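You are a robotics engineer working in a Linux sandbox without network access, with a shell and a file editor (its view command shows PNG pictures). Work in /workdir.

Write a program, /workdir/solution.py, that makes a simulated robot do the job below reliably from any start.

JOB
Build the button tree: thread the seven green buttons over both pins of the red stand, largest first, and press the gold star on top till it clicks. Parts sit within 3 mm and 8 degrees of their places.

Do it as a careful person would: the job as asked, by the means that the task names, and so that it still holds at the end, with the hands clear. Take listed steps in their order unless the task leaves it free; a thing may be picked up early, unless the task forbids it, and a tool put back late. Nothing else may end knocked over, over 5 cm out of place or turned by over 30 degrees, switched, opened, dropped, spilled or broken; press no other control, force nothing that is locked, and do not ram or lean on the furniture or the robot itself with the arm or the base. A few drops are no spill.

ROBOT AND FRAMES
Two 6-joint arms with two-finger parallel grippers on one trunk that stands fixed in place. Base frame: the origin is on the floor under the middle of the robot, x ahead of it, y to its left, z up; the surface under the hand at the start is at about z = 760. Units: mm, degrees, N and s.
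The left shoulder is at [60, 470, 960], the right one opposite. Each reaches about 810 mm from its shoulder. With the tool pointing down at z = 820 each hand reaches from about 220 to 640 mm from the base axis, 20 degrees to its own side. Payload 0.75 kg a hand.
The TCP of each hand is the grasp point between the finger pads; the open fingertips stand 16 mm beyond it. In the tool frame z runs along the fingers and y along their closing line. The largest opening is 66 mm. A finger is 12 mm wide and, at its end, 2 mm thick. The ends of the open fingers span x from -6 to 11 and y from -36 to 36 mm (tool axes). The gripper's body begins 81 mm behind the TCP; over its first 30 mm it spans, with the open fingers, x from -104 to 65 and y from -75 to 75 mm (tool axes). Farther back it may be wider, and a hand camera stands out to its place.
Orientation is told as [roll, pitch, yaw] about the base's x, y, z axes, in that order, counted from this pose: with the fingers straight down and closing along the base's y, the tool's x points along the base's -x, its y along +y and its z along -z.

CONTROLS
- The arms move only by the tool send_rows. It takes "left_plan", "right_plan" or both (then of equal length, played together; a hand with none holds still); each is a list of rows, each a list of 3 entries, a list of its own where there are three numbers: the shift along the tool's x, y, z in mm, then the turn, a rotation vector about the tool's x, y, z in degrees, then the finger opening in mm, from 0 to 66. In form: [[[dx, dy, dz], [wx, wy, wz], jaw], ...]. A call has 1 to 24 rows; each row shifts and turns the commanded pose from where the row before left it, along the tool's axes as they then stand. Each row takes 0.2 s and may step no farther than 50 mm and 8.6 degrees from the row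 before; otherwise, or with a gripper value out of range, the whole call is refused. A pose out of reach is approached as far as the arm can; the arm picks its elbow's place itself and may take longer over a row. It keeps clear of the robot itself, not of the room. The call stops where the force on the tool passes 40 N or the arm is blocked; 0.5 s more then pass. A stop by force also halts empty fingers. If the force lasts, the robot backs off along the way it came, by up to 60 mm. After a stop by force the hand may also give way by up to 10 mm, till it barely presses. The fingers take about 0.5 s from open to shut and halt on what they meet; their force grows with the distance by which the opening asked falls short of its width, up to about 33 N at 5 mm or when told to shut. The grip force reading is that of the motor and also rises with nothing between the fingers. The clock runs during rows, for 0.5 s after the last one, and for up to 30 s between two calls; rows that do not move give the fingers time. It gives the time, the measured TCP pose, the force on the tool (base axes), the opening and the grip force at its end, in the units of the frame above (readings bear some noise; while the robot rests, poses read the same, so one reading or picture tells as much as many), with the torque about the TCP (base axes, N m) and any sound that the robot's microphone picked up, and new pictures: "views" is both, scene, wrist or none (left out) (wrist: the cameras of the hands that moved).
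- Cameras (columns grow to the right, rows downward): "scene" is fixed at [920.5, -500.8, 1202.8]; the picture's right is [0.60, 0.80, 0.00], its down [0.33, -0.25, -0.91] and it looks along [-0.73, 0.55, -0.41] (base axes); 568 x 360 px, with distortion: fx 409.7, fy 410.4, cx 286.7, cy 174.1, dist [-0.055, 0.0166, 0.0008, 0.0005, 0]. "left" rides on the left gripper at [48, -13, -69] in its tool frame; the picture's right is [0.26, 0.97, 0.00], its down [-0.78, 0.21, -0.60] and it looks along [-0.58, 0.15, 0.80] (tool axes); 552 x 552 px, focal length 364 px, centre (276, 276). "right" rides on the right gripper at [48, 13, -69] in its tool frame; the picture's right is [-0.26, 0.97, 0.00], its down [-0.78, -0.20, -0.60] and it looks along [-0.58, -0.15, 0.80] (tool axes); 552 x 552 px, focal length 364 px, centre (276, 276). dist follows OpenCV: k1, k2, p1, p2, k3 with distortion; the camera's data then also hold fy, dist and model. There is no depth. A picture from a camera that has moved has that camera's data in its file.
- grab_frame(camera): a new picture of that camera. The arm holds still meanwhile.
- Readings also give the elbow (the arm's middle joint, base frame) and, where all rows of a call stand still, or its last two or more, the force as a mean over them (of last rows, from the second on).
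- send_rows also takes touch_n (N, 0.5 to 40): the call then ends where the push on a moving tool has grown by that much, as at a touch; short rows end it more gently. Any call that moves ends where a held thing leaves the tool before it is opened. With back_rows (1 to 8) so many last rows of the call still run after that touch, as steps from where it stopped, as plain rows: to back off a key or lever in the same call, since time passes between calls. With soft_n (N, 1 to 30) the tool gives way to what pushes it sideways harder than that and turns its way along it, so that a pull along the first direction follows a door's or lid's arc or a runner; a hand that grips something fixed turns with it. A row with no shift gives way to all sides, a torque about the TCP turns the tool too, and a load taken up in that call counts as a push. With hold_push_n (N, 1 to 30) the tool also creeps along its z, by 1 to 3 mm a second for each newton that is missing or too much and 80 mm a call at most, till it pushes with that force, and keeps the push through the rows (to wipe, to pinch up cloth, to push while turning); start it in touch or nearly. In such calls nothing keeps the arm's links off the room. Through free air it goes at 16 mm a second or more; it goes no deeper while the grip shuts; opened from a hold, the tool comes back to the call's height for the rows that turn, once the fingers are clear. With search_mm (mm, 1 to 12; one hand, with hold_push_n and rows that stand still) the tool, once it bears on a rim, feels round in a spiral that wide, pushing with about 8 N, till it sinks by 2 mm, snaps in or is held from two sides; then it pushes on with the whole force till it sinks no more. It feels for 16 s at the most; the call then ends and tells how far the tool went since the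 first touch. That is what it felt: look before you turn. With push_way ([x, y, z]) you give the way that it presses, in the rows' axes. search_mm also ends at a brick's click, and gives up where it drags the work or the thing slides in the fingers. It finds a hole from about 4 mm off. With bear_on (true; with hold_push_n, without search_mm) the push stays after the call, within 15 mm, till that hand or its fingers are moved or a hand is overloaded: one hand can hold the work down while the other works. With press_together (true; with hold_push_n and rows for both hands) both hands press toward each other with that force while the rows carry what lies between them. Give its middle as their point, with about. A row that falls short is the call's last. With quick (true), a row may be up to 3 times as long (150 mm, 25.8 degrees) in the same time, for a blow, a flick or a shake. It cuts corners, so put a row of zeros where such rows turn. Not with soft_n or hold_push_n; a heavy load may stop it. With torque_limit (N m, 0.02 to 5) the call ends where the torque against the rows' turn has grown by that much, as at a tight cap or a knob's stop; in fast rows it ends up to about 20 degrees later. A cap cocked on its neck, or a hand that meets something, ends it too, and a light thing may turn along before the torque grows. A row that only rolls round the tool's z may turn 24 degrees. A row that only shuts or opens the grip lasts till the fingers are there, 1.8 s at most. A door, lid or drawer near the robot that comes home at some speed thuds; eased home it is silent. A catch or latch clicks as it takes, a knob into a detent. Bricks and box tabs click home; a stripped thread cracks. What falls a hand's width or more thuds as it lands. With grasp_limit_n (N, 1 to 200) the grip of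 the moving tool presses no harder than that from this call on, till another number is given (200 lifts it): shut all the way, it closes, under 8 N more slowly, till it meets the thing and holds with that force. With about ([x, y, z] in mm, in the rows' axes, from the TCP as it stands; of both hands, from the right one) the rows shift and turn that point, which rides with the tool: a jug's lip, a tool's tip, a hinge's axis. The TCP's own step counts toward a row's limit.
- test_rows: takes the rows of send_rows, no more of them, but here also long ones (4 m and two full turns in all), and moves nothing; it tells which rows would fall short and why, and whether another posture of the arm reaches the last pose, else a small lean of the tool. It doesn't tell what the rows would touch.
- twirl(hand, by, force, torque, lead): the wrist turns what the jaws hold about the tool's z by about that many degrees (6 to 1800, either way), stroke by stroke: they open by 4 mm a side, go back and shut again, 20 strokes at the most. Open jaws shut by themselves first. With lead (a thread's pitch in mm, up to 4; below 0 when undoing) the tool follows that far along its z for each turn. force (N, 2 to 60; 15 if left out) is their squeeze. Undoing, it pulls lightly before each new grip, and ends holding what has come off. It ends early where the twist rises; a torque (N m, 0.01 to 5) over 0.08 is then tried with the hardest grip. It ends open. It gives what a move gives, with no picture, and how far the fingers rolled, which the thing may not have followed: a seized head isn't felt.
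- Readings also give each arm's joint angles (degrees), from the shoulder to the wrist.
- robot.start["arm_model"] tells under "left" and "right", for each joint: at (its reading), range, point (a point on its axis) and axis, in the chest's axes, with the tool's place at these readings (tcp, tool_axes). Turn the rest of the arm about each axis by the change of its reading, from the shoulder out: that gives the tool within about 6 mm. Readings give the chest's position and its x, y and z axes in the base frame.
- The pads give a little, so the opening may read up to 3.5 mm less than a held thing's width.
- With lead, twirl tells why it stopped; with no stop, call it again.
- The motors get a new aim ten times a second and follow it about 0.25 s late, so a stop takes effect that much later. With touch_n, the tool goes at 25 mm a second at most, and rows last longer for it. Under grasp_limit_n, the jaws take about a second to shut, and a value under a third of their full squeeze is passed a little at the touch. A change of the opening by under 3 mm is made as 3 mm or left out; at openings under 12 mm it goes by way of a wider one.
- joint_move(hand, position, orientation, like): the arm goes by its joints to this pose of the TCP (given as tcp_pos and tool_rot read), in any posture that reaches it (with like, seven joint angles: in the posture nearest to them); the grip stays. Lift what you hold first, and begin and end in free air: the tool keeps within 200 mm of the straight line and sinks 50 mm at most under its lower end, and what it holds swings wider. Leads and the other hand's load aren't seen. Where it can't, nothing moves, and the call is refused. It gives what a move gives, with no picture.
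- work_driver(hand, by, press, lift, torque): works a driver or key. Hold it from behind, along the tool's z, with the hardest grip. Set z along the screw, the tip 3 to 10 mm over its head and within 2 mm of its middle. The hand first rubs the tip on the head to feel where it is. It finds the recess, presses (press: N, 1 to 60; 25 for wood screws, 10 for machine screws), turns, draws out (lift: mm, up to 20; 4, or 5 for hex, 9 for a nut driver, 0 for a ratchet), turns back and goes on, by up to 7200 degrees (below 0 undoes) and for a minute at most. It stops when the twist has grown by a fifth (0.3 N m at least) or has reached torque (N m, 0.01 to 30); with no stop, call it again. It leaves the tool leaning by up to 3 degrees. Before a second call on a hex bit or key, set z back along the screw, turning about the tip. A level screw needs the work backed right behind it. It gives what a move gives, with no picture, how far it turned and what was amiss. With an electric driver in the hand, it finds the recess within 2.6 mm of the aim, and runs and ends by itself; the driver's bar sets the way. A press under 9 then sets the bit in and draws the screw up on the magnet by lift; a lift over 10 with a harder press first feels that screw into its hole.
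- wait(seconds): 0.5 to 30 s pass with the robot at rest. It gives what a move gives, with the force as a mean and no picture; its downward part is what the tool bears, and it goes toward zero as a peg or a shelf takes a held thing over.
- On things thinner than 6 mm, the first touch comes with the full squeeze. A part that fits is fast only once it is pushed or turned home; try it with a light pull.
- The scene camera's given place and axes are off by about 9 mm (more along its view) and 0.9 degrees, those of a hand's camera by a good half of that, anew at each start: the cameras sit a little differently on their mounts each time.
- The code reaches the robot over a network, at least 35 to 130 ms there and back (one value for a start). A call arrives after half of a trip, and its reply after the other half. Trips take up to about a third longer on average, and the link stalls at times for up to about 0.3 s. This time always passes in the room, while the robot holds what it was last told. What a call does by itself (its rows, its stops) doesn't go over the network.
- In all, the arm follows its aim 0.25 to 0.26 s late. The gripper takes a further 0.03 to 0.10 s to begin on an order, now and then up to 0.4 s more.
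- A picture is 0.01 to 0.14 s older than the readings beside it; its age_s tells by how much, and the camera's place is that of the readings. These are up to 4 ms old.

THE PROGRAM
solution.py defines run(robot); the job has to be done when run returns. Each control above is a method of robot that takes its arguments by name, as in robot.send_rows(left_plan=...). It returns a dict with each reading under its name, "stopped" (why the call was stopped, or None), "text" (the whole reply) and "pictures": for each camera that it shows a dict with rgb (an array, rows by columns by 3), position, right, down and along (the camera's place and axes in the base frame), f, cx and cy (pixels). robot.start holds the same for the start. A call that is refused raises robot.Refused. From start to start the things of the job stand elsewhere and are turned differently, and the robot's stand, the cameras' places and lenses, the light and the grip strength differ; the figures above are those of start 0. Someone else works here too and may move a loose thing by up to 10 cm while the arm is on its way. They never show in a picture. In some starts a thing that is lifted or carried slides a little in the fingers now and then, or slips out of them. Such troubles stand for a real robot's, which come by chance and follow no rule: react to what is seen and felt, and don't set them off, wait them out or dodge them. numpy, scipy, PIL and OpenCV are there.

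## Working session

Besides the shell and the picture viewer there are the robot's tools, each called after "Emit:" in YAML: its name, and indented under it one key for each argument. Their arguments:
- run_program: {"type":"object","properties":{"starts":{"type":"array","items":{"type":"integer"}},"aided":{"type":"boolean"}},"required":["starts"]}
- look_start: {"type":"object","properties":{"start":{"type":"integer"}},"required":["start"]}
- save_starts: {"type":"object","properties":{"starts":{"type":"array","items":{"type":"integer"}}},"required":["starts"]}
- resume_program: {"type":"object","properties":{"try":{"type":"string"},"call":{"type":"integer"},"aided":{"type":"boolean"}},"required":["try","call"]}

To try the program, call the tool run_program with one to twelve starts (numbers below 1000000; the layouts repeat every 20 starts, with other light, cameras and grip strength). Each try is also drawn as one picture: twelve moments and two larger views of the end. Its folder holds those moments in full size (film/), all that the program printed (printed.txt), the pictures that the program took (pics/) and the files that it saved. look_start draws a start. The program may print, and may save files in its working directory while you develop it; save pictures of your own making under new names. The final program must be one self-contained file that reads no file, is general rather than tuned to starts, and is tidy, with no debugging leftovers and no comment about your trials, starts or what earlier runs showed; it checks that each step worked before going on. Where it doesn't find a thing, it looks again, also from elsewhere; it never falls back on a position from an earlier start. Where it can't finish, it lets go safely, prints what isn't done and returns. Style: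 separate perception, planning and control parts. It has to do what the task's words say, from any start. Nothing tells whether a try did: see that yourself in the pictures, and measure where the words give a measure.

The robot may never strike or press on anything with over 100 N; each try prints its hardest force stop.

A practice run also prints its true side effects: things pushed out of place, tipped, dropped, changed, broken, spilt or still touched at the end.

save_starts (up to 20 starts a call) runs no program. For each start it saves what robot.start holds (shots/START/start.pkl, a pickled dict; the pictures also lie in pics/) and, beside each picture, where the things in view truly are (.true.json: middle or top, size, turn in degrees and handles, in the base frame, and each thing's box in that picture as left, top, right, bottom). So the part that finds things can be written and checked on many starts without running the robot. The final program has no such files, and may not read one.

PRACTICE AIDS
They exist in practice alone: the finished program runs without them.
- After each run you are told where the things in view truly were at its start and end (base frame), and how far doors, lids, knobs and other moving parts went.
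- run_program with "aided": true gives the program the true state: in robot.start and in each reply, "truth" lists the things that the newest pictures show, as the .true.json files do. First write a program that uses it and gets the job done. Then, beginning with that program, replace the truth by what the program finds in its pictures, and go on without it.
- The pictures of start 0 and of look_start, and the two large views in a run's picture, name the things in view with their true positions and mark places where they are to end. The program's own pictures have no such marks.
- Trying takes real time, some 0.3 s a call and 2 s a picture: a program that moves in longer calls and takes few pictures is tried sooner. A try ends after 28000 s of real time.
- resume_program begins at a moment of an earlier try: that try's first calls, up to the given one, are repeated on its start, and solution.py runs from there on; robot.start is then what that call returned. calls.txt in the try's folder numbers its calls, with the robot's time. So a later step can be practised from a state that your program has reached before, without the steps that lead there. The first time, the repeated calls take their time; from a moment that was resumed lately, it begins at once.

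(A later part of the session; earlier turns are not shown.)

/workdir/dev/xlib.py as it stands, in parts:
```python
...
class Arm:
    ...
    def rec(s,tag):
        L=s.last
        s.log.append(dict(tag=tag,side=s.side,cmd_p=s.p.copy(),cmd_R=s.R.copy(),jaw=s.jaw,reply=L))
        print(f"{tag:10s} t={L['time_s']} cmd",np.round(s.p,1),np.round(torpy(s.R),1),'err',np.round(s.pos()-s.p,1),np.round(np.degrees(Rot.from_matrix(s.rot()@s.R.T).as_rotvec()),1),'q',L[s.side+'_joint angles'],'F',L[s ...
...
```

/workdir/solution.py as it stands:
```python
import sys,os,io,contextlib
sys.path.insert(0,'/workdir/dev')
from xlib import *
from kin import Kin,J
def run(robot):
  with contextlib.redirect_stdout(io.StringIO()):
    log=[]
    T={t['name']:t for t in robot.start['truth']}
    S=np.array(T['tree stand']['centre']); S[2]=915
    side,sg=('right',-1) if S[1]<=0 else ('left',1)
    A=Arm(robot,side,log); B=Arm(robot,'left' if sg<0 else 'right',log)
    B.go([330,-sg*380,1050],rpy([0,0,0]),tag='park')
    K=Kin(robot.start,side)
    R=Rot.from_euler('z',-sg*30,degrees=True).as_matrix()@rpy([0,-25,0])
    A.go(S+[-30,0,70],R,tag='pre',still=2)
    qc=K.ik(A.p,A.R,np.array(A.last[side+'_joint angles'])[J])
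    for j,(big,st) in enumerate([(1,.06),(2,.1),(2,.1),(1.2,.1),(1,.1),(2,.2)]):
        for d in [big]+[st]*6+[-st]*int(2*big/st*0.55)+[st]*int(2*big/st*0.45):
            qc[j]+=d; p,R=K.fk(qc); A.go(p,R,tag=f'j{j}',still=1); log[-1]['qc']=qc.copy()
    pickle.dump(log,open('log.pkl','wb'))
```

View /workdir/dev/m.png

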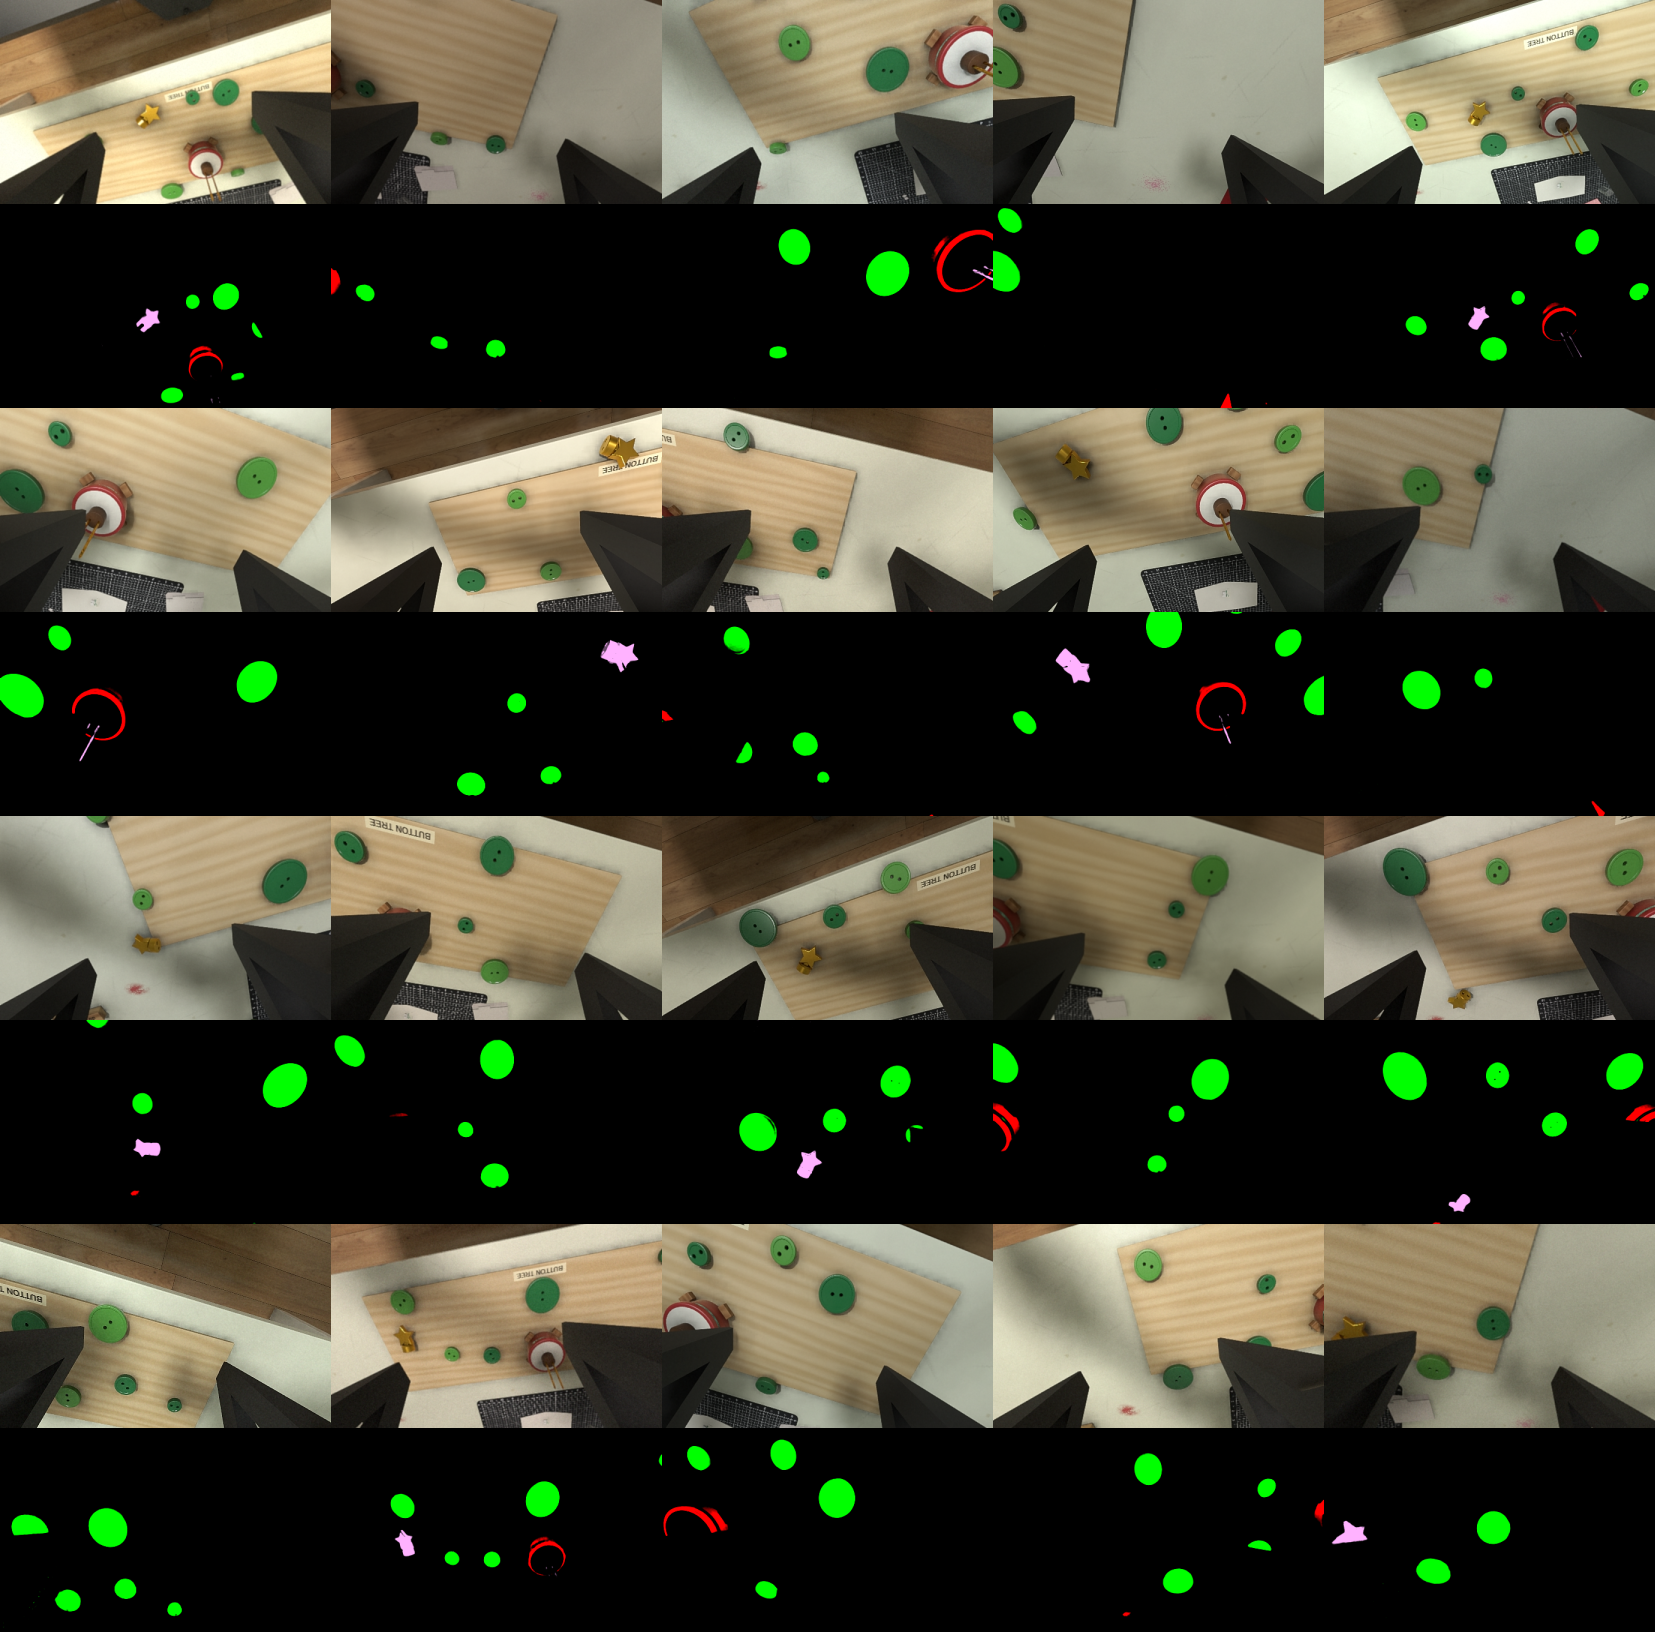

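```bash
mkdir -p /workdir/src; cd /workdir; cat > src/10_base.py <<'E'
"""Builds the button tree: seven buttons over the stand's two pins, then the star.

The motors' readings are steady but offset, so the program first calibrates both
arms and hand cameras against the stand and the fingertips. Each part is then
found, grasped, measured again in the hand, lined up over the pins and lowered.

Layout: geometry, models of the parts and the arm, perception, planning, control,
and the job itself. Lengths are in mm, angles in degrees, poses are 4 x 4 matrices.
"""
import itertools
from collections import namedtuple

import cv2
import numpy as np

# ------------------------------------------------------------------ geometry

UP = np.array([0.0, 0.0, 1.0])
TOOL_DOWN = np.diag([-1.0, 1.0, -1.0])


def rotation(vector):
    return cv2.Rodrigues(np.radians(np.asarray(vector, float)))[0]


def rotation_vector(matrix):
    return np.degrees(cv2.Rodrigues(np.ascontiguousarray(matrix))[0].ravel())


def frame(position=(0, 0, 0), axes=np.eye(3)):
    pose = np.eye(4)
    pose[:3, :3], pose[:3, 3] = axes, position
    return pose


def inverse(pose):
    return frame(-pose[:3, :3].T @ pose[:3, 3], pose[:3, :3].T)


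def transform(pose, points):
    return np.asarray(points, float) @ pose[:3, :3].T + pose[:3, 3]


def shifted(pose, shift):
    return frame(pose[:3, 3] + shift, pose[:3, :3])


def nudged(pose, step):
    """The pose shifted by step[:3] and turned in place by step[3:], in its parent's axes."""
    return frame(pose[:3, 3] + step[:3], rotation(step[3:6]) @ pose[:3, :3])


def difference(goal, pose):
    """The step that nudges pose onto goal."""
    return np.r_[goal[:3, 3] - pose[:3, 3], rotation_vector(goal[:3, :3] @ pose[:3, :3].T)]


def spun(pose, angle):
    """The pose turned about its own z axis."""
    return pose @ frame(axes=rotation(angle * UP))


def tool_axes(heading, lean):
    """A tool whose fingers point down, leaning out toward the heading; the camera is behind."""
    return rotation(heading * UP) @ rotation([0, -lean, 0]) @ TOOL_DOWN


def heading_of(vector):
    return np.degrees(np.arctan2(vector[1], vector[0]))


def slope_of(pose):
    """The angle between the pose's z axis and the vertical."""
    return np.degrees(np.arccos(np.clip(pose[2, 2], -1, 1)))


def unit(vector):
    return vector / np.linalg.norm(vector, axis=-1, keepdims=True)


def robust_fit(residuals, start, spread, rounds=4, scale=0.5):
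    """Gauss-Newton with Cauchy weights; spread is each unknown's prior width about zero."""
    values, spread = np.array(start, float), np.asarray(spread, float)
    for _ in range(rounds):
        errors = residuals(values)
        slopes = np.array([residuals(values + 1e-3 * axis) - errors
                           for axis in np.eye(len(values))]).T / 1e-3
        width = max(scale, 2 * np.median(np.abs(errors))) if len(errors) else scale
        weights = 1 / (width ** 2 + errors ** 2)
        normal = slopes.T @ (slopes * weights[:, None]) + np.diag(spread ** -2)
        values -= np.linalg.solve(normal, slopes.T @ (weights * errors) + values / spread ** 2)
    return values


E
cat > src/20_models.py <<'E'
# -------------------------------------------------------------------- models

SIDES = {'left': 1, 'right': -1}
TABLE_Z = 760.0
BOARD_THICKNESS = 9.0
BOARD_AREA = ((-145.0, 65.0), (-310.0, 310.0))    # x and y ranges in the stand's frame

# The stand's frame is at its foot, with the pins side by side along y.
DISC_HEIGHT, DISC_RADIUS = 46.0, 29.5
TRUNK_HEIGHT, PIN_HEIGHT = 66.0, 146.0
PIN_OFFSET, PIN_RADIUS, PIN_TAPER = 5.5, 1.5, 3.0

# A button's frame is at its middle, with z through its face and the holes along y.
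BUTTON_DIAMETERS = (58, 52, 46, 40, 35, 30, 25)
BUTTON_THICKNESS, BUTTON_FILLET, HOLE_RADIUS = 10.0, 1.5, 2.2

# The star's frame is under its hub, with z toward its top and the holes along y.
HUB_RADIUS, HUB_HEIGHT = 12.0, 13.0
STAR_MIDDLE, STAR_OUTER, STAR_INNER, STAR_THICKNESS = 29.0, 21.0, 9.5, 10.0

FULL_GAP = 66.0
FINGER_TIP_Z, FINGER_TIP_X = 16.0, (-1.8, 7.9)
FINGER_SECTIONS = [(16.0, -1.8, 7.9, 1.5), (-30.0, -8.0, 16.0, 20.0)]    # z, x from, x to, thickness


def ring(radius, z, y=0.0, count=48):
    angles = np.linspace(0, 2 * np.pi, count, endpoint=False)
    return np.c_[radius * np.cos(angles), y + radius * np.sin(angles), np.full(count, z)]


def button_solids(diameter):
    """Shapes are lists of convex solids, each given by its vertices."""
    radius, half = diameter / 2 - BUTTON_FILLET, BUTTON_THICKNESS / 2 - BUTTON_FILLET
    return [np.vstack([ring(radius + BUTTON_FILLET * np.cos(a), side * (half + BUTTON_FILLET * np.sin(a)))
                       for side in (-1, 1) for a in np.linspace(0, np.pi / 2, 4)])]


def star_solids():
    angles = np.radians(np.arange(10) * 36)
    radii = np.tile([STAR_OUTER, STAR_INNER], 5)
    corners = np.c_[np.zeros(10), radii * np.sin(angles), STAR_MIDDLE + radii * np.cos(angles)]
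    half = np.array([STAR_THICKNESS / 2, 0, 0])
    arms = [np.vstack([corners[[k - 1, k, k + 1]], [0, 0, STAR_MIDDLE]]) for k in range(0, 10, 2)]
    return ([np.vstack([arm - half, arm + half]) for arm in arms]
            + [np.vstack([ring(HUB_RADIUS, 0), ring(HUB_RADIUS, HUB_HEIGHT)])])


def disc_solids():
    return [ring(DISC_RADIUS, DISC_HEIGHT)]


def pin_solids():
    return [np.vstack([ring(PIN_RADIUS, TRUNK_HEIGHT, y, 16), ring(PIN_RADIUS, PIN_HEIGHT - PIN_TAPER, y, 16),
                       ring(0.3, PIN_HEIGHT, y, 16)]) for y in (-PIN_OFFSET, PIN_OFFSET)]


def finger_solids(gap):
    return [np.array([[x, side * (gap / 2 + y), z] for z, near, far, thickness in FINGER_SECTIONS
                      for x in (near, far) for y in (0, thickness)]) for side in (-1, 1)]


class Chain:
    """One arm's kinematics, from the robot's own description of its joints."""

    def __init__(self, start, side):
        model = start['arm_model'][side]
        self.used = [k for k, (low, high) in enumerate(model['range']) if high > low]
        chest = frame(start['chest position'], rotation(rotation_vector(np.transpose(start['chest axes']))))
        self.home = np.array(model['at'])[self.used]
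        self.limits = np.array(model['range'])[self.used]
        self.points = transform(chest, model['point'])[self.used]
        self.axes = unit(np.array(model['axis'])[self.used]) @ chest[:3, :3].T
        self.tool = chest @ frame(model['tcp'], rotation(rotation_vector(np.transpose(model['tool_axes']))))
        self.shoulder = self.points[1]
        self.hand_length = np.linalg.norm(self.tool[:3, 3] - self.points[4])
        self.span = sum(np.linalg.norm(self.points[a] - self.points[b]) for a, b in ((1, 2), (2, 4)))

    def solve_forward(self, angles):
        """The tool's pose, and the joints' points and axes."""
        turn, shift, points, axes = np.eye(3), np.zeros(3), [], []
        for point, axis, angle in zip(self.points, self.axes, angles - self.home):
            points.append(turn @ point + shift)
            axes.append(turn @ axis)
            turn = turn @ rotation(axis * angle)
            shift = points[-1] - turn @ point
        return frame(shift, turn) @ self.tool, np.array(points), np.array(axes)

    def pose(self, angles):
        return self.solve_forward(angles)[0]

    def jacobian(self, angles):
        """The tool's pose, and its change in mm and degrees for a degree of each joint."""
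        pose, points, axes = self.solve_forward(angles)
        return pose, np.vstack([np.radians(np.cross(axes, pose[:3, 3] - points)).T, axes.T])

    def wrist(self, pose):
        return pose[:3, 3] - self.hand_length * pose[:3, 2]

    def slack(self, pose):
        """How much farther the arm could stretch."""
        return self.span - np.linalg.norm(self.wrist(pose) - self.shoulder)

    def angles(self, goal, seed):
        """The joint angles nearest the seed that give the pose, or None."""
        angles = np.array(seed, float)
        for _ in range(40):
            pose, slopes = self.jacobian(angles)
            error = difference(goal, pose)
            if np.abs(error).max() < 2e-3:
                return angles
            step = np.linalg.solve(slopes.T @ slopes + 1e-4 * np.eye(6), slopes.T @ error)
            angles += step / max(1.0, np.abs(step).max() / 20)
        return None


E
cat > src/30_vision.py <<'E'
# ---------------------------------------------------------------- perception

def greenness(rgb):
    red, green, blue = np.moveaxis(rgb, -1, 0)
    return np.clip(((green - np.maximum(red, blue)) / (red + green + blue + 30) - 0.02) / 0.06, 0, 1)


def goldness(rgb):
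    red, green, blue = np.moveaxis(rgb, -1, 0)
    warm = np.clip((red - green) / 8 + 1, 0, 1)
    return warm * np.clip(((np.minimum(red, green) - blue) / (red + green + blue + 30) - 0.11) / 0.13, 0, 1)


def redness(rgb):
    red, green, blue = np.moveaxis(rgb, -1, 0)
    return np.clip(((red - 2 * green + blue) / (red + green + blue + 30) - 0.03) / 0.10, 0, 1)


def whiteness(rgb):
    return np.clip((rgb.min(-1) / (rgb.max(-1) + 10) - 0.55) / 0.15, 0, 1)


def darkness(rgb):
    return np.clip((5.0 - np.log(rgb.max(-1) + 1)) / 0.9, 0, 1)


class View:
    """A hand camera's picture, with the motor angles and the opening that it was taken at."""

    def __init__(self, rig, side, motors, gap, picture):
        self.rig, self.side, self.motors, self.gap = rig, side, motors, gap
        self.rgb = cv2.GaussianBlur(picture['rgb'].astype(np.float32), (0, 0), 0.6)
        self.focal = picture['f']
        self.centre = np.array([picture['cx'], picture['cy']]) - 0.5

    @property
    def tool(self):
        return self.rig.tool(self.side, self.motors)

    @property
    def camera(self):
        return self.tool @ self.rig.mounts[self.side]

    def pixels(self, points):
        """Where points given in the camera's frame appear."""
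        return self.focal * points[..., :2] / np.maximum(points[..., 2:], 1.0) + self.centre

    def project(self, pose, points):
        return self.pixels(transform(inverse(self.camera) @ pose, points))

    def colours(self, pixels):
        pixels = pixels.astype(np.float32)
        return cv2.remap(self.rgb, pixels[..., 0], pixels[..., 1], cv2.INTER_LINEAR)

    def on_level(self, pixel, z):
        """The point at height z that a pixel looks at, or None for a pixel near the horizon."""
        camera = self.camera
        ray = camera[:3, :3] @ np.r_[(pixel - self.centre) / self.focal, 1]
        return camera[:3, 3] + ray * (z - camera[2, 3]) / ray[2] if ray[2] < -0.25 else None

    def mask(self, bodies, margin=0):
        """The pixels covered by bodies, a list of (pose, solids)."""
        image = np.zeros(self.rgb.shape[:2], np.uint8)
        for pose, solids in bodies:
            to_camera = inverse(self.camera) @ pose
            for solid in solids:
                points = transform(to_camera, solid)
                if points[:, 2].min() > 2:
                    hull = cv2.convexHull(np.clip(self.pixels(points), -9000, 9000).astype(np.float32))
                    cv2.fillConvexPoly(image, np.round(hull * 16).astype(np.int32), 1, shift=4)
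        if margin:
            image = cv2.dilate(image, cv2.getStructuringElement(cv2.MORPH_ELLIPSE, (2 * margin + 1,) * 2))
        return image

    def hidden(self, bodies=(), margin=4):
        """The pixels at the picture's border or behind the fingers or the given bodies."""
        image = self.mask([(self.tool, finger_solids(self.gap)), *bodies], margin)
        image[:4] = image[-4:] = image[:, :4] = image[:, -4:] = 1
        return image


def covered(mask, pixels):
    columns, rows = np.clip(np.round(pixels), 0, np.array(mask.shape[::-1]) - 1).astype(int).T
    return mask[rows, columns] > 0


class Edges(namedtuple('Edges', 'view points normals offsets expected')):
    """Model points on an outline, each with the line in the picture that it was found on."""

    def errors(self, to_camera):
        return np.sum(self.view.pixels(transform(to_camera, self.points)) * self.normals, 1) - self.offsets

    def support(self, pose, within=1.0):
        """The share of the expected outline that was found where the pose puts it."""
        errors = self.errors(inverse(self.view.camera) @ pose)
        return np.sum(np.abs(errors) < within) / max(self.expected, 1)


def outline(view, pose, solids, spacing=3.0):
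    """Points along the solids' common outline: in their frame, in the picture, and the normals."""
    to_camera = inverse(view.camera) @ pose
    found = []
    for solid in solids:
        seen = transform(to_camera, solid)
        pixels = view.pixels(seen)
        hull = cv2.convexHull(pixels.astype(np.float32), clockwise=False, returnPoints=False).ravel()
        ahead = np.roll(hull, -1)
        sides = pixels[ahead] - pixels[hull]
        lengths = np.linalg.norm(sides, axis=1) + 1e-9
        ends = np.cumsum(lengths)
        marks = np.arange(spacing / 2, min(ends[-1], 4000), spacing)
        k = np.searchsorted(ends, marks)
        share = 1 - (ends[k] - marks) / lengths[k]
        share = (share * seen[hull[k], 2] / (share * seen[hull[k], 2] + (1 - share) * seen[ahead[k], 2]))[:, None]
        found.append((solid[hull[k]] * (1 - share) + solid[ahead[k]] * share,
                      np.c_[sides[k, 1], -sides[k, 0]] / lengths[k, None]))
    points, normals = (np.vstack(column) for column in zip(*found))
    pixels = view.pixels(transform(to_camera, points))
    if len(solids) > 1:
        outer = ~covered(view.mask([(pose, solids)]), pixels + 2.5 * normals)
        return points[outer], pixels[outer], normals[outer]
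    return points, pixels, normals


def find_edges(view, pose, solids, colour, reach, hidden, wanted=None):
    """Searches across the expected outline for where the body's colour ends."""
    points, pixels, normals = outline(view, pose, solids)
    visible = ~covered(hidden, pixels)
    if wanted is not None:
        visible &= wanted(points)
    points, pixels, normals = points[visible], pixels[visible], normals[visible]
    if not len(points):
        return Edges(view, points, normals, np.zeros(0), 0)
    steps = np.arange(-reach - 6, reach + 6.01, 0.5)
    profiles = view.colours(pixels[:, None] + steps[:, None] * normals[:, None])
    sums = np.cumsum(colour(profiles), axis=1)
    places = np.arange(12, len(steps) - 12)
    drop = (sums[:, places - 1] - sums[:, places - 6] - sums[:, places + 5] + sums[:, places]) / 5
    best = np.argmax(drop * (1 - 0.3 * (steps[places] / reach) ** 2), axis=1)
    rows, coarse = np.arange(len(points))[:, None], places[best]
    strong = drop[rows[:, 0], best] > 0.25
    place = coarse
    for _ in range(2):
        window = profiles[rows, place[:, None] + np.arange(-6, 7)]
        window = window - 0.5 * window.mean(-1, keepdims=True)
        inside, outside = window[:, :3].mean(1), window[:, -3:].mean(1)
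        contrast = inside - outside
        share = np.einsum('nkc,nc->nk', window[:, 2:-2] - outside[:, None], contrast)
        share = np.clip(share / (np.sum(contrast ** 2, 1, keepdims=True) + 1e-6), 0, 1)
        exact = place - 4.5 + share.sum(1)
        place = np.clip(np.round(exact).astype(int), coarse - 4, coarse + 4)
    along = steps[0] + 0.5 * exact
    good = strong & (np.linalg.norm(contrast, axis=1) > 12) & ~covered(hidden, pixels + along[:, None] * normals)
    offsets = np.sum(pixels * normals, 1) + along
    return Edges(view, points[good], normals[good], offsets[good], len(points))


def fit_body(views, pose, solids, colour, spread, reaches=(10, 5, 3), masks=None, wanted=None):
    """Moves a body onto its outline in the views; gives its pose and the edges found."""
    masks = masks or [view.hidden() for view in views]
    from_world = [inverse(view.camera) for view in views]
    step = np.zeros(6)
    for reach in reaches:
        found = [find_edges(view, nudged(pose, step), solids, colour, reach, mask, wanted)
                 for view, mask in zip(views, masks)]

        def errors(values):
            moved = nudged(pose, values)
            return np.concatenate([edges.errors(back @ moved) for edges, back in zip(found, from_world)])

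        step = robust_fit(errors, step, spread, rounds=3)
    return nudged(pose, step), found


def not_red(rgb):
    return 1 - redness(rgb)


def near_tip(points):
    return points[:, 2] > -8


def on_bare_pin(height):
    return lambda points: points[:, 2] > height + 4


def spot_stand(view):
    """The stand's pose by its white disc in a red rim, or None."""
    pitch = 2.0
    grid = np.stack(np.meshgrid(np.arange(200, 750, pitch), np.arange(-450, 450, pitch), indexing='ij'), -1)
    foot = TABLE_Z + BOARD_THICKNESS
    plane = view.colours(view.project(np.eye(4), np.dstack([grid, np.full(grid.shape[:2], foot + DISC_HEIGHT)])))
    radii = pitch * np.hypot(*np.mgrid[-18:19, -18:19])
    rim, inner = np.abs(radii - DISC_RADIUS - 2) < 2.5, np.abs(radii - 0.7 * DISC_RADIUS) < 5
    score = (cv2.filter2D(redness(plane), -1, rim / rim.sum())
             * cv2.filter2D(whiteness(plane) * plane.any(-1), -1, inner / inner.sum()))
    best = np.unravel_index(np.argmax(score), score.shape)
    if score[best] < 0.12:
        return None
    pose, (edges,) = fit_body([view], frame([*grid[best], foot]), disc_solids(), not_red,
                              [10, 10, 10, 3, 3, 0.01], reaches=(6, 4, 3))
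    return (pose, edges) if edges.support(pose) > 0.6 and len(edges.points) > 30 else None


class Rig:
    """What is learnt about this robot: motor offsets, camera mounts, and where the stand is."""

    ARM_SPREAD = [1.5, 1.0, 1.0, 2.5, 2.0, 2.5, 4, 4, 4, 0.5, 0.5, 0.5]
    STAND_SPREAD = [30, 30, 2, 5]

    def __init__(self, start):
        self.chains = {side: Chain(start, side) for side in SIDES}
        self.given_mounts = {}
        for side in SIDES:
            picture = start['pictures'][side]
            axes = rotation(rotation_vector(np.c_[picture['right'], picture['down'], picture['along']]))
            self.given_mounts[side] = inverse(self.chains[side].tool) @ frame(picture['position'], axes)
        self.offsets = {side: np.zeros(6) for side in SIDES}
        self.mounts = dict(self.given_mounts)
        self.values = np.zeros(28)
        self.first_guess = self.stand = None
        self.stand_edges, self.finger_edges = [], []

    def tool(self, side, motors):
        return self.chains[side].pose(motors + self.offsets[side])

    def _adopt(self, values):
        self.values = values
        if self.first_guess is not None:
            self.stand = nudged(self.first_guess, np.r_[values[:3], 0, 0, values[3]])
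        for side, part in zip(SIDES, values[4:].reshape(2, 12)):
            self.offsets[side] = part[:6]
            self.mounts[side] = nudged(self.given_mounts[side], part[6:])

    def _errors(self, values):
        self._adopt(values)
        return np.concatenate(
            [edges.errors(inverse(edges.view.camera) @ self.stand) for edges in self.stand_edges]
            + [edges.errors(inverse(self.mounts[edges.view.side])) for edges in self.finger_edges])

    def _solve(self, rounds=4):
        self._adopt(robust_fit(self._errors, self.values, self.STAND_SPREAD + 2 * self.ARM_SPREAD, rounds))

    def fit_fingers(self, views):
        """Places each camera relative to its open fingertips."""
        for side in SIDES:
            own = [view for view in views if view.side == side]
            self.finger_edges += self._finger_edges(own)
        self._solve()

    @staticmethod
    def _finger_edges(views):
        """The fingers stay put while the background changes, so the views are merged."""
        merged = View.__new__(View)
        vars(merged).update(vars(views[0]), rgb=np.percentile([view.rgb for view in views], 75, axis=0)
                            .astype(np.float32))
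        solids, free = finger_solids(merged.gap), np.zeros(merged.rgb.shape[:2], np.uint8)
        points, _, normals = (part[near_tip(outline(merged, merged.tool, solids)[0])]
                              for part in outline(merged, merged.tool, solids))
        dark = darkness(merged.rgb)

        def contrast(shift):
            pixels = merged.project(merged.tool, points + shift)
            inside, outside = (cv2.remap(dark, *np.float32(pixels + way * normals).T[:, None], cv2.INTER_LINEAR)
                               for way in (-5, 5))
            return np.mean(inside - outside)

        shift = max(itertools.product(np.arange(-12, 12.1, 1.5), np.arange(-12, 12.1, 1.5), (-9, -6, -3, 0, 3, 6, 9)),
                    key=contrast)
        _, edges = fit_body([merged], merged.tool @ frame(shift), solids, darkness, [5, 5, 5, 0.5, 0.5, 0.5],
                            reaches=(8, 4, 3), masks=[free], wanted=near_tip)
        return edges

    def fit_disc(self, views):
        """A first calibration from the stand's white disc; False if no view shows it."""
        spotted = [found for found in map(spot_stand, views) if found]
        if not spotted:
            return False
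        middle = np.median([pose[:3, 3] for pose, _ in spotted], axis=0)
        spotted = [(pose, edges) for pose, edges in spotted if np.linalg.norm((pose[:3, 3] - middle)[:2]) < 60]
        if self.first_guess is None:
            self.first_guess = frame([*middle[:2], TABLE_Z + BOARD_THICKNESS])
        self.stand_edges = [edges for _, edges in spotted]
        self._solve(rounds=8)
        return bool(spotted)

    def fit_pins(self, views, close_views):
        """The full calibration from disc and pins; gives the share of the pins' outlines matched."""
        axis = np.array([[0, y, z] for y in (-PIN_OFFSET, PIN_OFFSET)
                         for z in np.arange(TRUNK_HEIGHT + 5, PIN_HEIGHT - 4, 2)])

        def gold_along_pins(angle):
            return sum(goldness(view.colours(view.project(spun(self.stand, angle), axis)[None])).mean()
                       for view in close_views)

        self.first_guess = spun(self.first_guess, max(np.arange(-88, 90, 4), key=gold_along_pins))
        self._adopt(self.values)
        for reach in (7, 4, 2.5):
            discs = [find_edges(view, self.stand, disc_solids(), not_red, reach, view.hidden()) for view in views]
            pins = [find_edges(view, self.stand, pin_solids(), goldness, reach, view.hidden(),
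                               on_bare_pin(TRUNK_HEIGHT)) for view in close_views]
            self.stand_edges = [edges for edges in discs + pins if len(edges.points) > max(12, 0.4 * edges.expected)]
            self._solve()
        return np.median([edges.support(self.stand) for edges in pins])


E
cat > src/50_control.py <<'E'
# ------------------------------------------------------------------- control

class Arm:
    """Moves one arm in true poses, making up for the joints' sag and friction."""

    FRICTION = np.array([0.33, 0.72, 0.33, 0.0, 0.0, 0.25])    # half the dead band of each joint
    SHOULDER, WRIST = 1, [3, 4]

    def __init__(self, robot, rig, side):
        self.robot, self.rig, self.side, self.chain = robot, rig, side, rig.chains[side]
        self.sounds = []
        self._read(robot.start)
        self.command = self.motors.copy()
        self.sag, self.way = np.zeros(6), np.zeros(6)
        self.jaw = self.gap

    def _read(self, reply):
        """Merges the joint and tool readings into finer motor angles than either gives."""
        self.reply = reply
        angles = np.array(reply[self.side + '_joint angles'], float)[self.chain.used]
        roll, pitch, yaw = reply[self.side + '_tool_rot']
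        axes = rotation([0, 0, yaw]) @ rotation([0, pitch, 0]) @ rotation([roll, 0, 0]) @ TOOL_DOWN
        pose, slopes = self.chain.jacobian(angles)
        weights = np.repeat([1 / 0.1, 1 / 0.04], 3)
        error = difference(frame(reply[self.side + '_tcp_pos'], axes), pose)
        self.motors = angles + np.linalg.lstsq(np.vstack([slopes * weights[:, None], np.eye(6) / 0.035]),
                                               np.r_[error * weights, np.zeros(6)], rcond=None)[0]
        self.gap = float(reply[self.side + '_finger_gap'])
        self.force = np.array(reply[self.side + '_force'], float)

    @property
    def angles(self):
        return self.motors + self.rig.offsets[self.side]

    @property
    def pose(self):
        return self.chain.pose(self.angles)

    def view(self):
        return View(self.rig, self.side, self.motors, self.gap, self.reply['pictures'][self.side])

    def _send(self, commands, rest=0, look=False, **options):
        """Plays motor commands, one to a row, then rests."""
        rows, pose = [], self.chain.pose(self.command)
        for command in commands:
            goal = self.chain.pose(command)
            step = inverse(pose) @ goal
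            count = int(max(np.linalg.norm(step[:3, 3]) / 48, np.linalg.norm(rotation_vector(step[:3, :3])) / 8.4)) + 1
            whole, start = difference(goal, pose), pose
            for k in range(count):
                goal = nudged(start, whole * (k + 1) / count)
                step, pose = inverse(pose) @ goal, goal
                rows.append([step[:3, 3].tolist(), rotation_vector(step[:3, :3]).tolist(), self.jaw])
            self.command = command
        rows += [[[0, 0, 0], [0, 0, 0], self.jaw]] * rest
        while rows:
            batch, rows = rows[:24], rows[24:]
            pictures = {'views': 'wrist'} if look and not rows else {}
            self._read(self.robot.send_rows(**{self.side + '_plan': batch}, **pictures, **options))
            if self.reply['stopped'] or 'out of reach' in self.reply['text']:
                self.command = self.motors + self.sag
                raise Setback(f"the {self.side} arm was stopped: {self.reply['stopped'] or 'out of reach'}")

    def follow(self, path, look=False, rest=1, learn=True):
        """Runs through true joint angles, leading each joint by its lag."""
        commands, last, before = [], self.motors, self.motors
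        for angles in path:
            motors = angles - self.rig.offsets[self.side]
            moving = np.abs(motors - last) > 0.06
            self.way = np.where(moving, np.sign(motors - last), self.way)
            last = np.where(moving, motors, last)
            commands.append(motors + self.sag + self.way * self.FRICTION)
        self._send(commands, rest, look)
        if learn:
            lag = self.command - self.motors - self.way * self.FRICTION
            driven = np.abs(last - before) > 0.15
            self.sag = np.where(driven, self.sag + 0.7 * np.clip(lag - self.sag, -1.5, 1.5), self.sag)

    def line(self, goal, step=25.0, **options):
        """A straight move, for short ways that are known to be free."""
        start, seed, path = self.pose, self.angles, []
        whole = difference(goal, start)
        count = int(max(np.linalg.norm(whole[:3]) / step, np.linalg.norm(whole[3:]) / 6)) + 1
        for k in range(count):
            seed = self.chain.angles(nudged(start, whole * (k + 1) / count), seed)
            if seed is None:
                raise Setback(f'a pose is out of the {self.side} arm\'s reach')
            path.append(seed)
        self.follow(path, **options)

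    def settle(self, goal, within=1.5, tries=3):
        for _ in range(tries):
            if np.linalg.norm(difference(goal, self.pose)[:3]) < within:
                break
            self.line(goal)

    def look(self):
        self._send([], rest=1, look=True)
        return self.view()

    def grip(self, opening, rest=3, look=False):
        self.jaw = float(np.clip(opening, 0, FULL_GAP))
        self._send([], rest, look)

    def _dipped(self, angles, point, height):
        """The angles after the shoulder alone has brought a point of the tool to a height."""
        angles = angles.copy()
        for _ in range(3):
            pose, points, axes = self.chain.solve_forward(angles)
            place = transform(pose, point)
            rate = np.radians(np.cross(axes[self.SHOULDER], place - points[self.SHOULDER]))[2]
            angles[self.SHOULDER] += (height - place[2]) / rate
        return angles

    def landing(self, angles, point, height):
        return transform(self.chain.pose(self._dipped(angles, point, height)), point)

    def dip(self, point, height, learn=True):
        """Raises or lowers by the shoulder alone: the other joints stay stuck and don't wander."""
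        change = self._dipped(self.angles, point, height)[self.SHOULDER] - self.angles[self.SHOULDER]
        joint, before = self.SHOULDER, self.motors[self.SHOULDER]
        self.way[joint] = np.sign(change)
        lead = self.way[joint] * self.FRICTION[joint]
        command = self.command.copy()
        command[joint] = before + change + self.sag[joint] + lead
        count = int(abs(change) / 0.4) + 1
        self._send(np.linspace(self.command, command, count + 1)[1:], rest=1)
        if learn:
            self.sag[joint] += 0.7 * (self.command[joint] - self.motors[joint] - lead - self.sag[joint])

    def aim(self, point, goal, within=0.35, tries=8):
        """Trims the wrist till a dip would bring a point of the tool onto the goal; gives the miss.

        The wrist's joints stick and then jump, so each is first drawn back and then sent
        to its angle, which it reaches alike each time.
        """
        for attempt in range(tries + 1):
            miss = (goal - self.landing(self.angles, point, goal[2]))[:2]
            if np.linalg.norm(miss) < within or attempt == tries:
                break
            place = transform(self.pose, point)
            slopes = np.array([(goal - self.landing(self.angles + 0.1 * np.eye(6)[k], point, goal[2]))[:2] - miss
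                               for k in self.WRIST]).T / -0.1
            change = np.linalg.solve(slopes.T @ slopes + 0.01 * np.eye(2), slopes.T @ miss)
            away, back, trimmed = self.command.copy(), self.command.copy(), []
            for k, turn, lever in zip(self.WRIST, np.clip(change, -2, 2), np.linalg.norm(slopes, axis=0)):
                if abs(turn) * lever > 0.5 * within:
                    rise = transform(self.chain.pose(self.angles + np.eye(6)[k]), point)[2] - place[2]
                    back[k] = self.motors[k] + turn + self.sag[k]
                    away[k] = back[k] + np.copysign(1.0, rise)
                    trimmed.append(k)
            self._send([away, away, back], rest=1)
            self.sag[trimmed] += 0.7 * (self.command - self.motors - self.sag)[trimmed]
        return np.linalg.norm(miss)


class Setback(Exception):
    """A step didn't work out; the job takes stock and tries again."""


E
cat > dev/rec.py <<'E'
import pickle,cv2,numpy as np,time
class Recorder:
    def __init__(s,robot):
        s.r=robot; s.start=robot.start; s.Refused=robot.Refused; s.f=open('rec.pkl','wb'); pickle.dump(('start',{},robot.start),s.f); s.n=0
    def __getattr__(s,name):
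        def call(**k):
            s.n+=1
            try: r=getattr(s.r,name)(**k)
            except s.Refused as e:
                pickle.dump((name,k,str(e)),s.f); s.f.flush(); raise
            pickle.dump((name,k,r),s.f); s.f.flush(); return r
        return call
def load(run):
    out=[]
    with open(run+'/rec.pkl','rb') as f:
        while True:
            try: out.append(pickle.load(f))
            except EOFError: return out
class End(BaseException): pass
class Replayer:
    class Refused(Exception): pass
    def __init__(s,run): s.log=load(run); s.start=s.log[0][2]; s.n=0
    def __getattr__(s,name):
        def call(**k):
            s.n+=1
            if s.n>=len(s.log): raise End()
            n,kk,r=s.log[s.n]
            if n!=name or set(kk)!=set(k): print('DIVERGED at',s.n,n,name,set(kk),set(k)); raise End()
            if isinstance(r,str): raise s.Refused(r)
            return r
        return call
E
cat > dev/build.sh <<'E'
#!/bin/bash
# build.sh [devfile]: concatenates the sources; with a dev file, appends it (its run() overrides)
cd /workdir; cat src/*.py > core.py
if [ -n "$1" ]; then cat core.py "$1" > solution.py; else cp core.py solution.py; fi
python3 -m py_compile solution.py
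E
chmod +x dev/build.sh
cat > dev/x1.py <<'E'
def run(robot):
    import sys; sys.path.insert(0,'/workdir/dev'); import rec,pickle
    robot=rec.Recorder(robot)
    T={t['name']:t for t in robot.start['truth']}
    S=np.array(T['tree stand']['centre']); S[2]=915
    rig=Rig(robot.start); arms={s:Arm(robot,rig,s) for s in SIDES}; views=[]
    def park(a): a.line(frame([300,430*SIDES[a.side],1000],tool_axes(0,0)),step=45)
    for a in arms.values(): park(a)
    for side,sg in SIDES.items():
        a=arms[side]
        for x,y,t in ((260,300,0),(400,330,0),(440,300,20),(400,110,20),(360,110,0),(260,100,0)):
            a.line(frame([x,y*sg,1020],tool_axes(0,t)),step=45,look=True); views.append(('survey',a.view()))
        park(a)
    side='right' if S[1]<=0 else 'left'; sg=SIDES[side]; a=arms[side]
    a.line(frame([380,S[1]+sg*100,1000],tool_axes(-sg*30,25)),step=45)
    for psi,t,back,up in ((30,25,60,75),(-10,25,40,45),(20,15,25,45),(55,25,35,40),(25,40,70,35),(5,35,55,35),(45,20,25,50),(30,25,30,35)):
        R=tool_axes(-sg*psi,t); d=rotation([0,0,-sg*psi])@[1,0,0]
        g=frame(S-back*d+up*UP,R)
        if a.chain.slack(g)<20: print('skip',psi,t); continue
        a.line(g,look=True); views.append(('close',a.view()))
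    pickle.dump([(k,v.side,v.motors,v.gap,v.rgb,v.focal,v.centre) for k,v in views],open('views.pkl','wb'))
    rng=np.random.default_rng(0); pt=np.array([6,0,16.])
    for k in range(10):
        R=tool_axes(-sg*rng.uniform(5,50),25); goal=S+[0,0,25]+rng.normal(size=3)*3
        g=frame(goal-R@pt,R)
        a.line(shifted(g,[0,0,22]+rng.normal(size=3)*[10,10,0]))
        n0=robot.n; h=shifted(g,[0,0,12]); a.line(h); e0=difference(h,a.pose)[:3]; a.settle(h); e1=difference(h,a.pose)[:3]
        a.dip(pt,goal[2]+5); z1=transform(a.pose,pt)[2]-goal[2]; n1=robot.n
        m=a.aim(pt,goal); n2=robot.n; z2=transform(a.pose,pt)[2]-goal[2]
        a.dip(pt,goal[2]); e2=transform(a.pose,pt)-goal
        a.dip(pt,goal[2]-8); e3=a.landing(a.angles,pt,goal[2])-goal
        print(np.round(e0,1),np.round(e1,1),n1-n0,'z %.1f %.1f'%(z1,z2),'aim',n2-n1,round(m,2),np.round(e2,2),np.round(e3,2)[:2],np.round(a.sag,2))
    r=robot.test_rows(**{side+'_plan':[[[300,0,100],[0,0,0],66]]}); print(r)
E
dev/build.sh dev/x1.py
```

```text
(no output)
```

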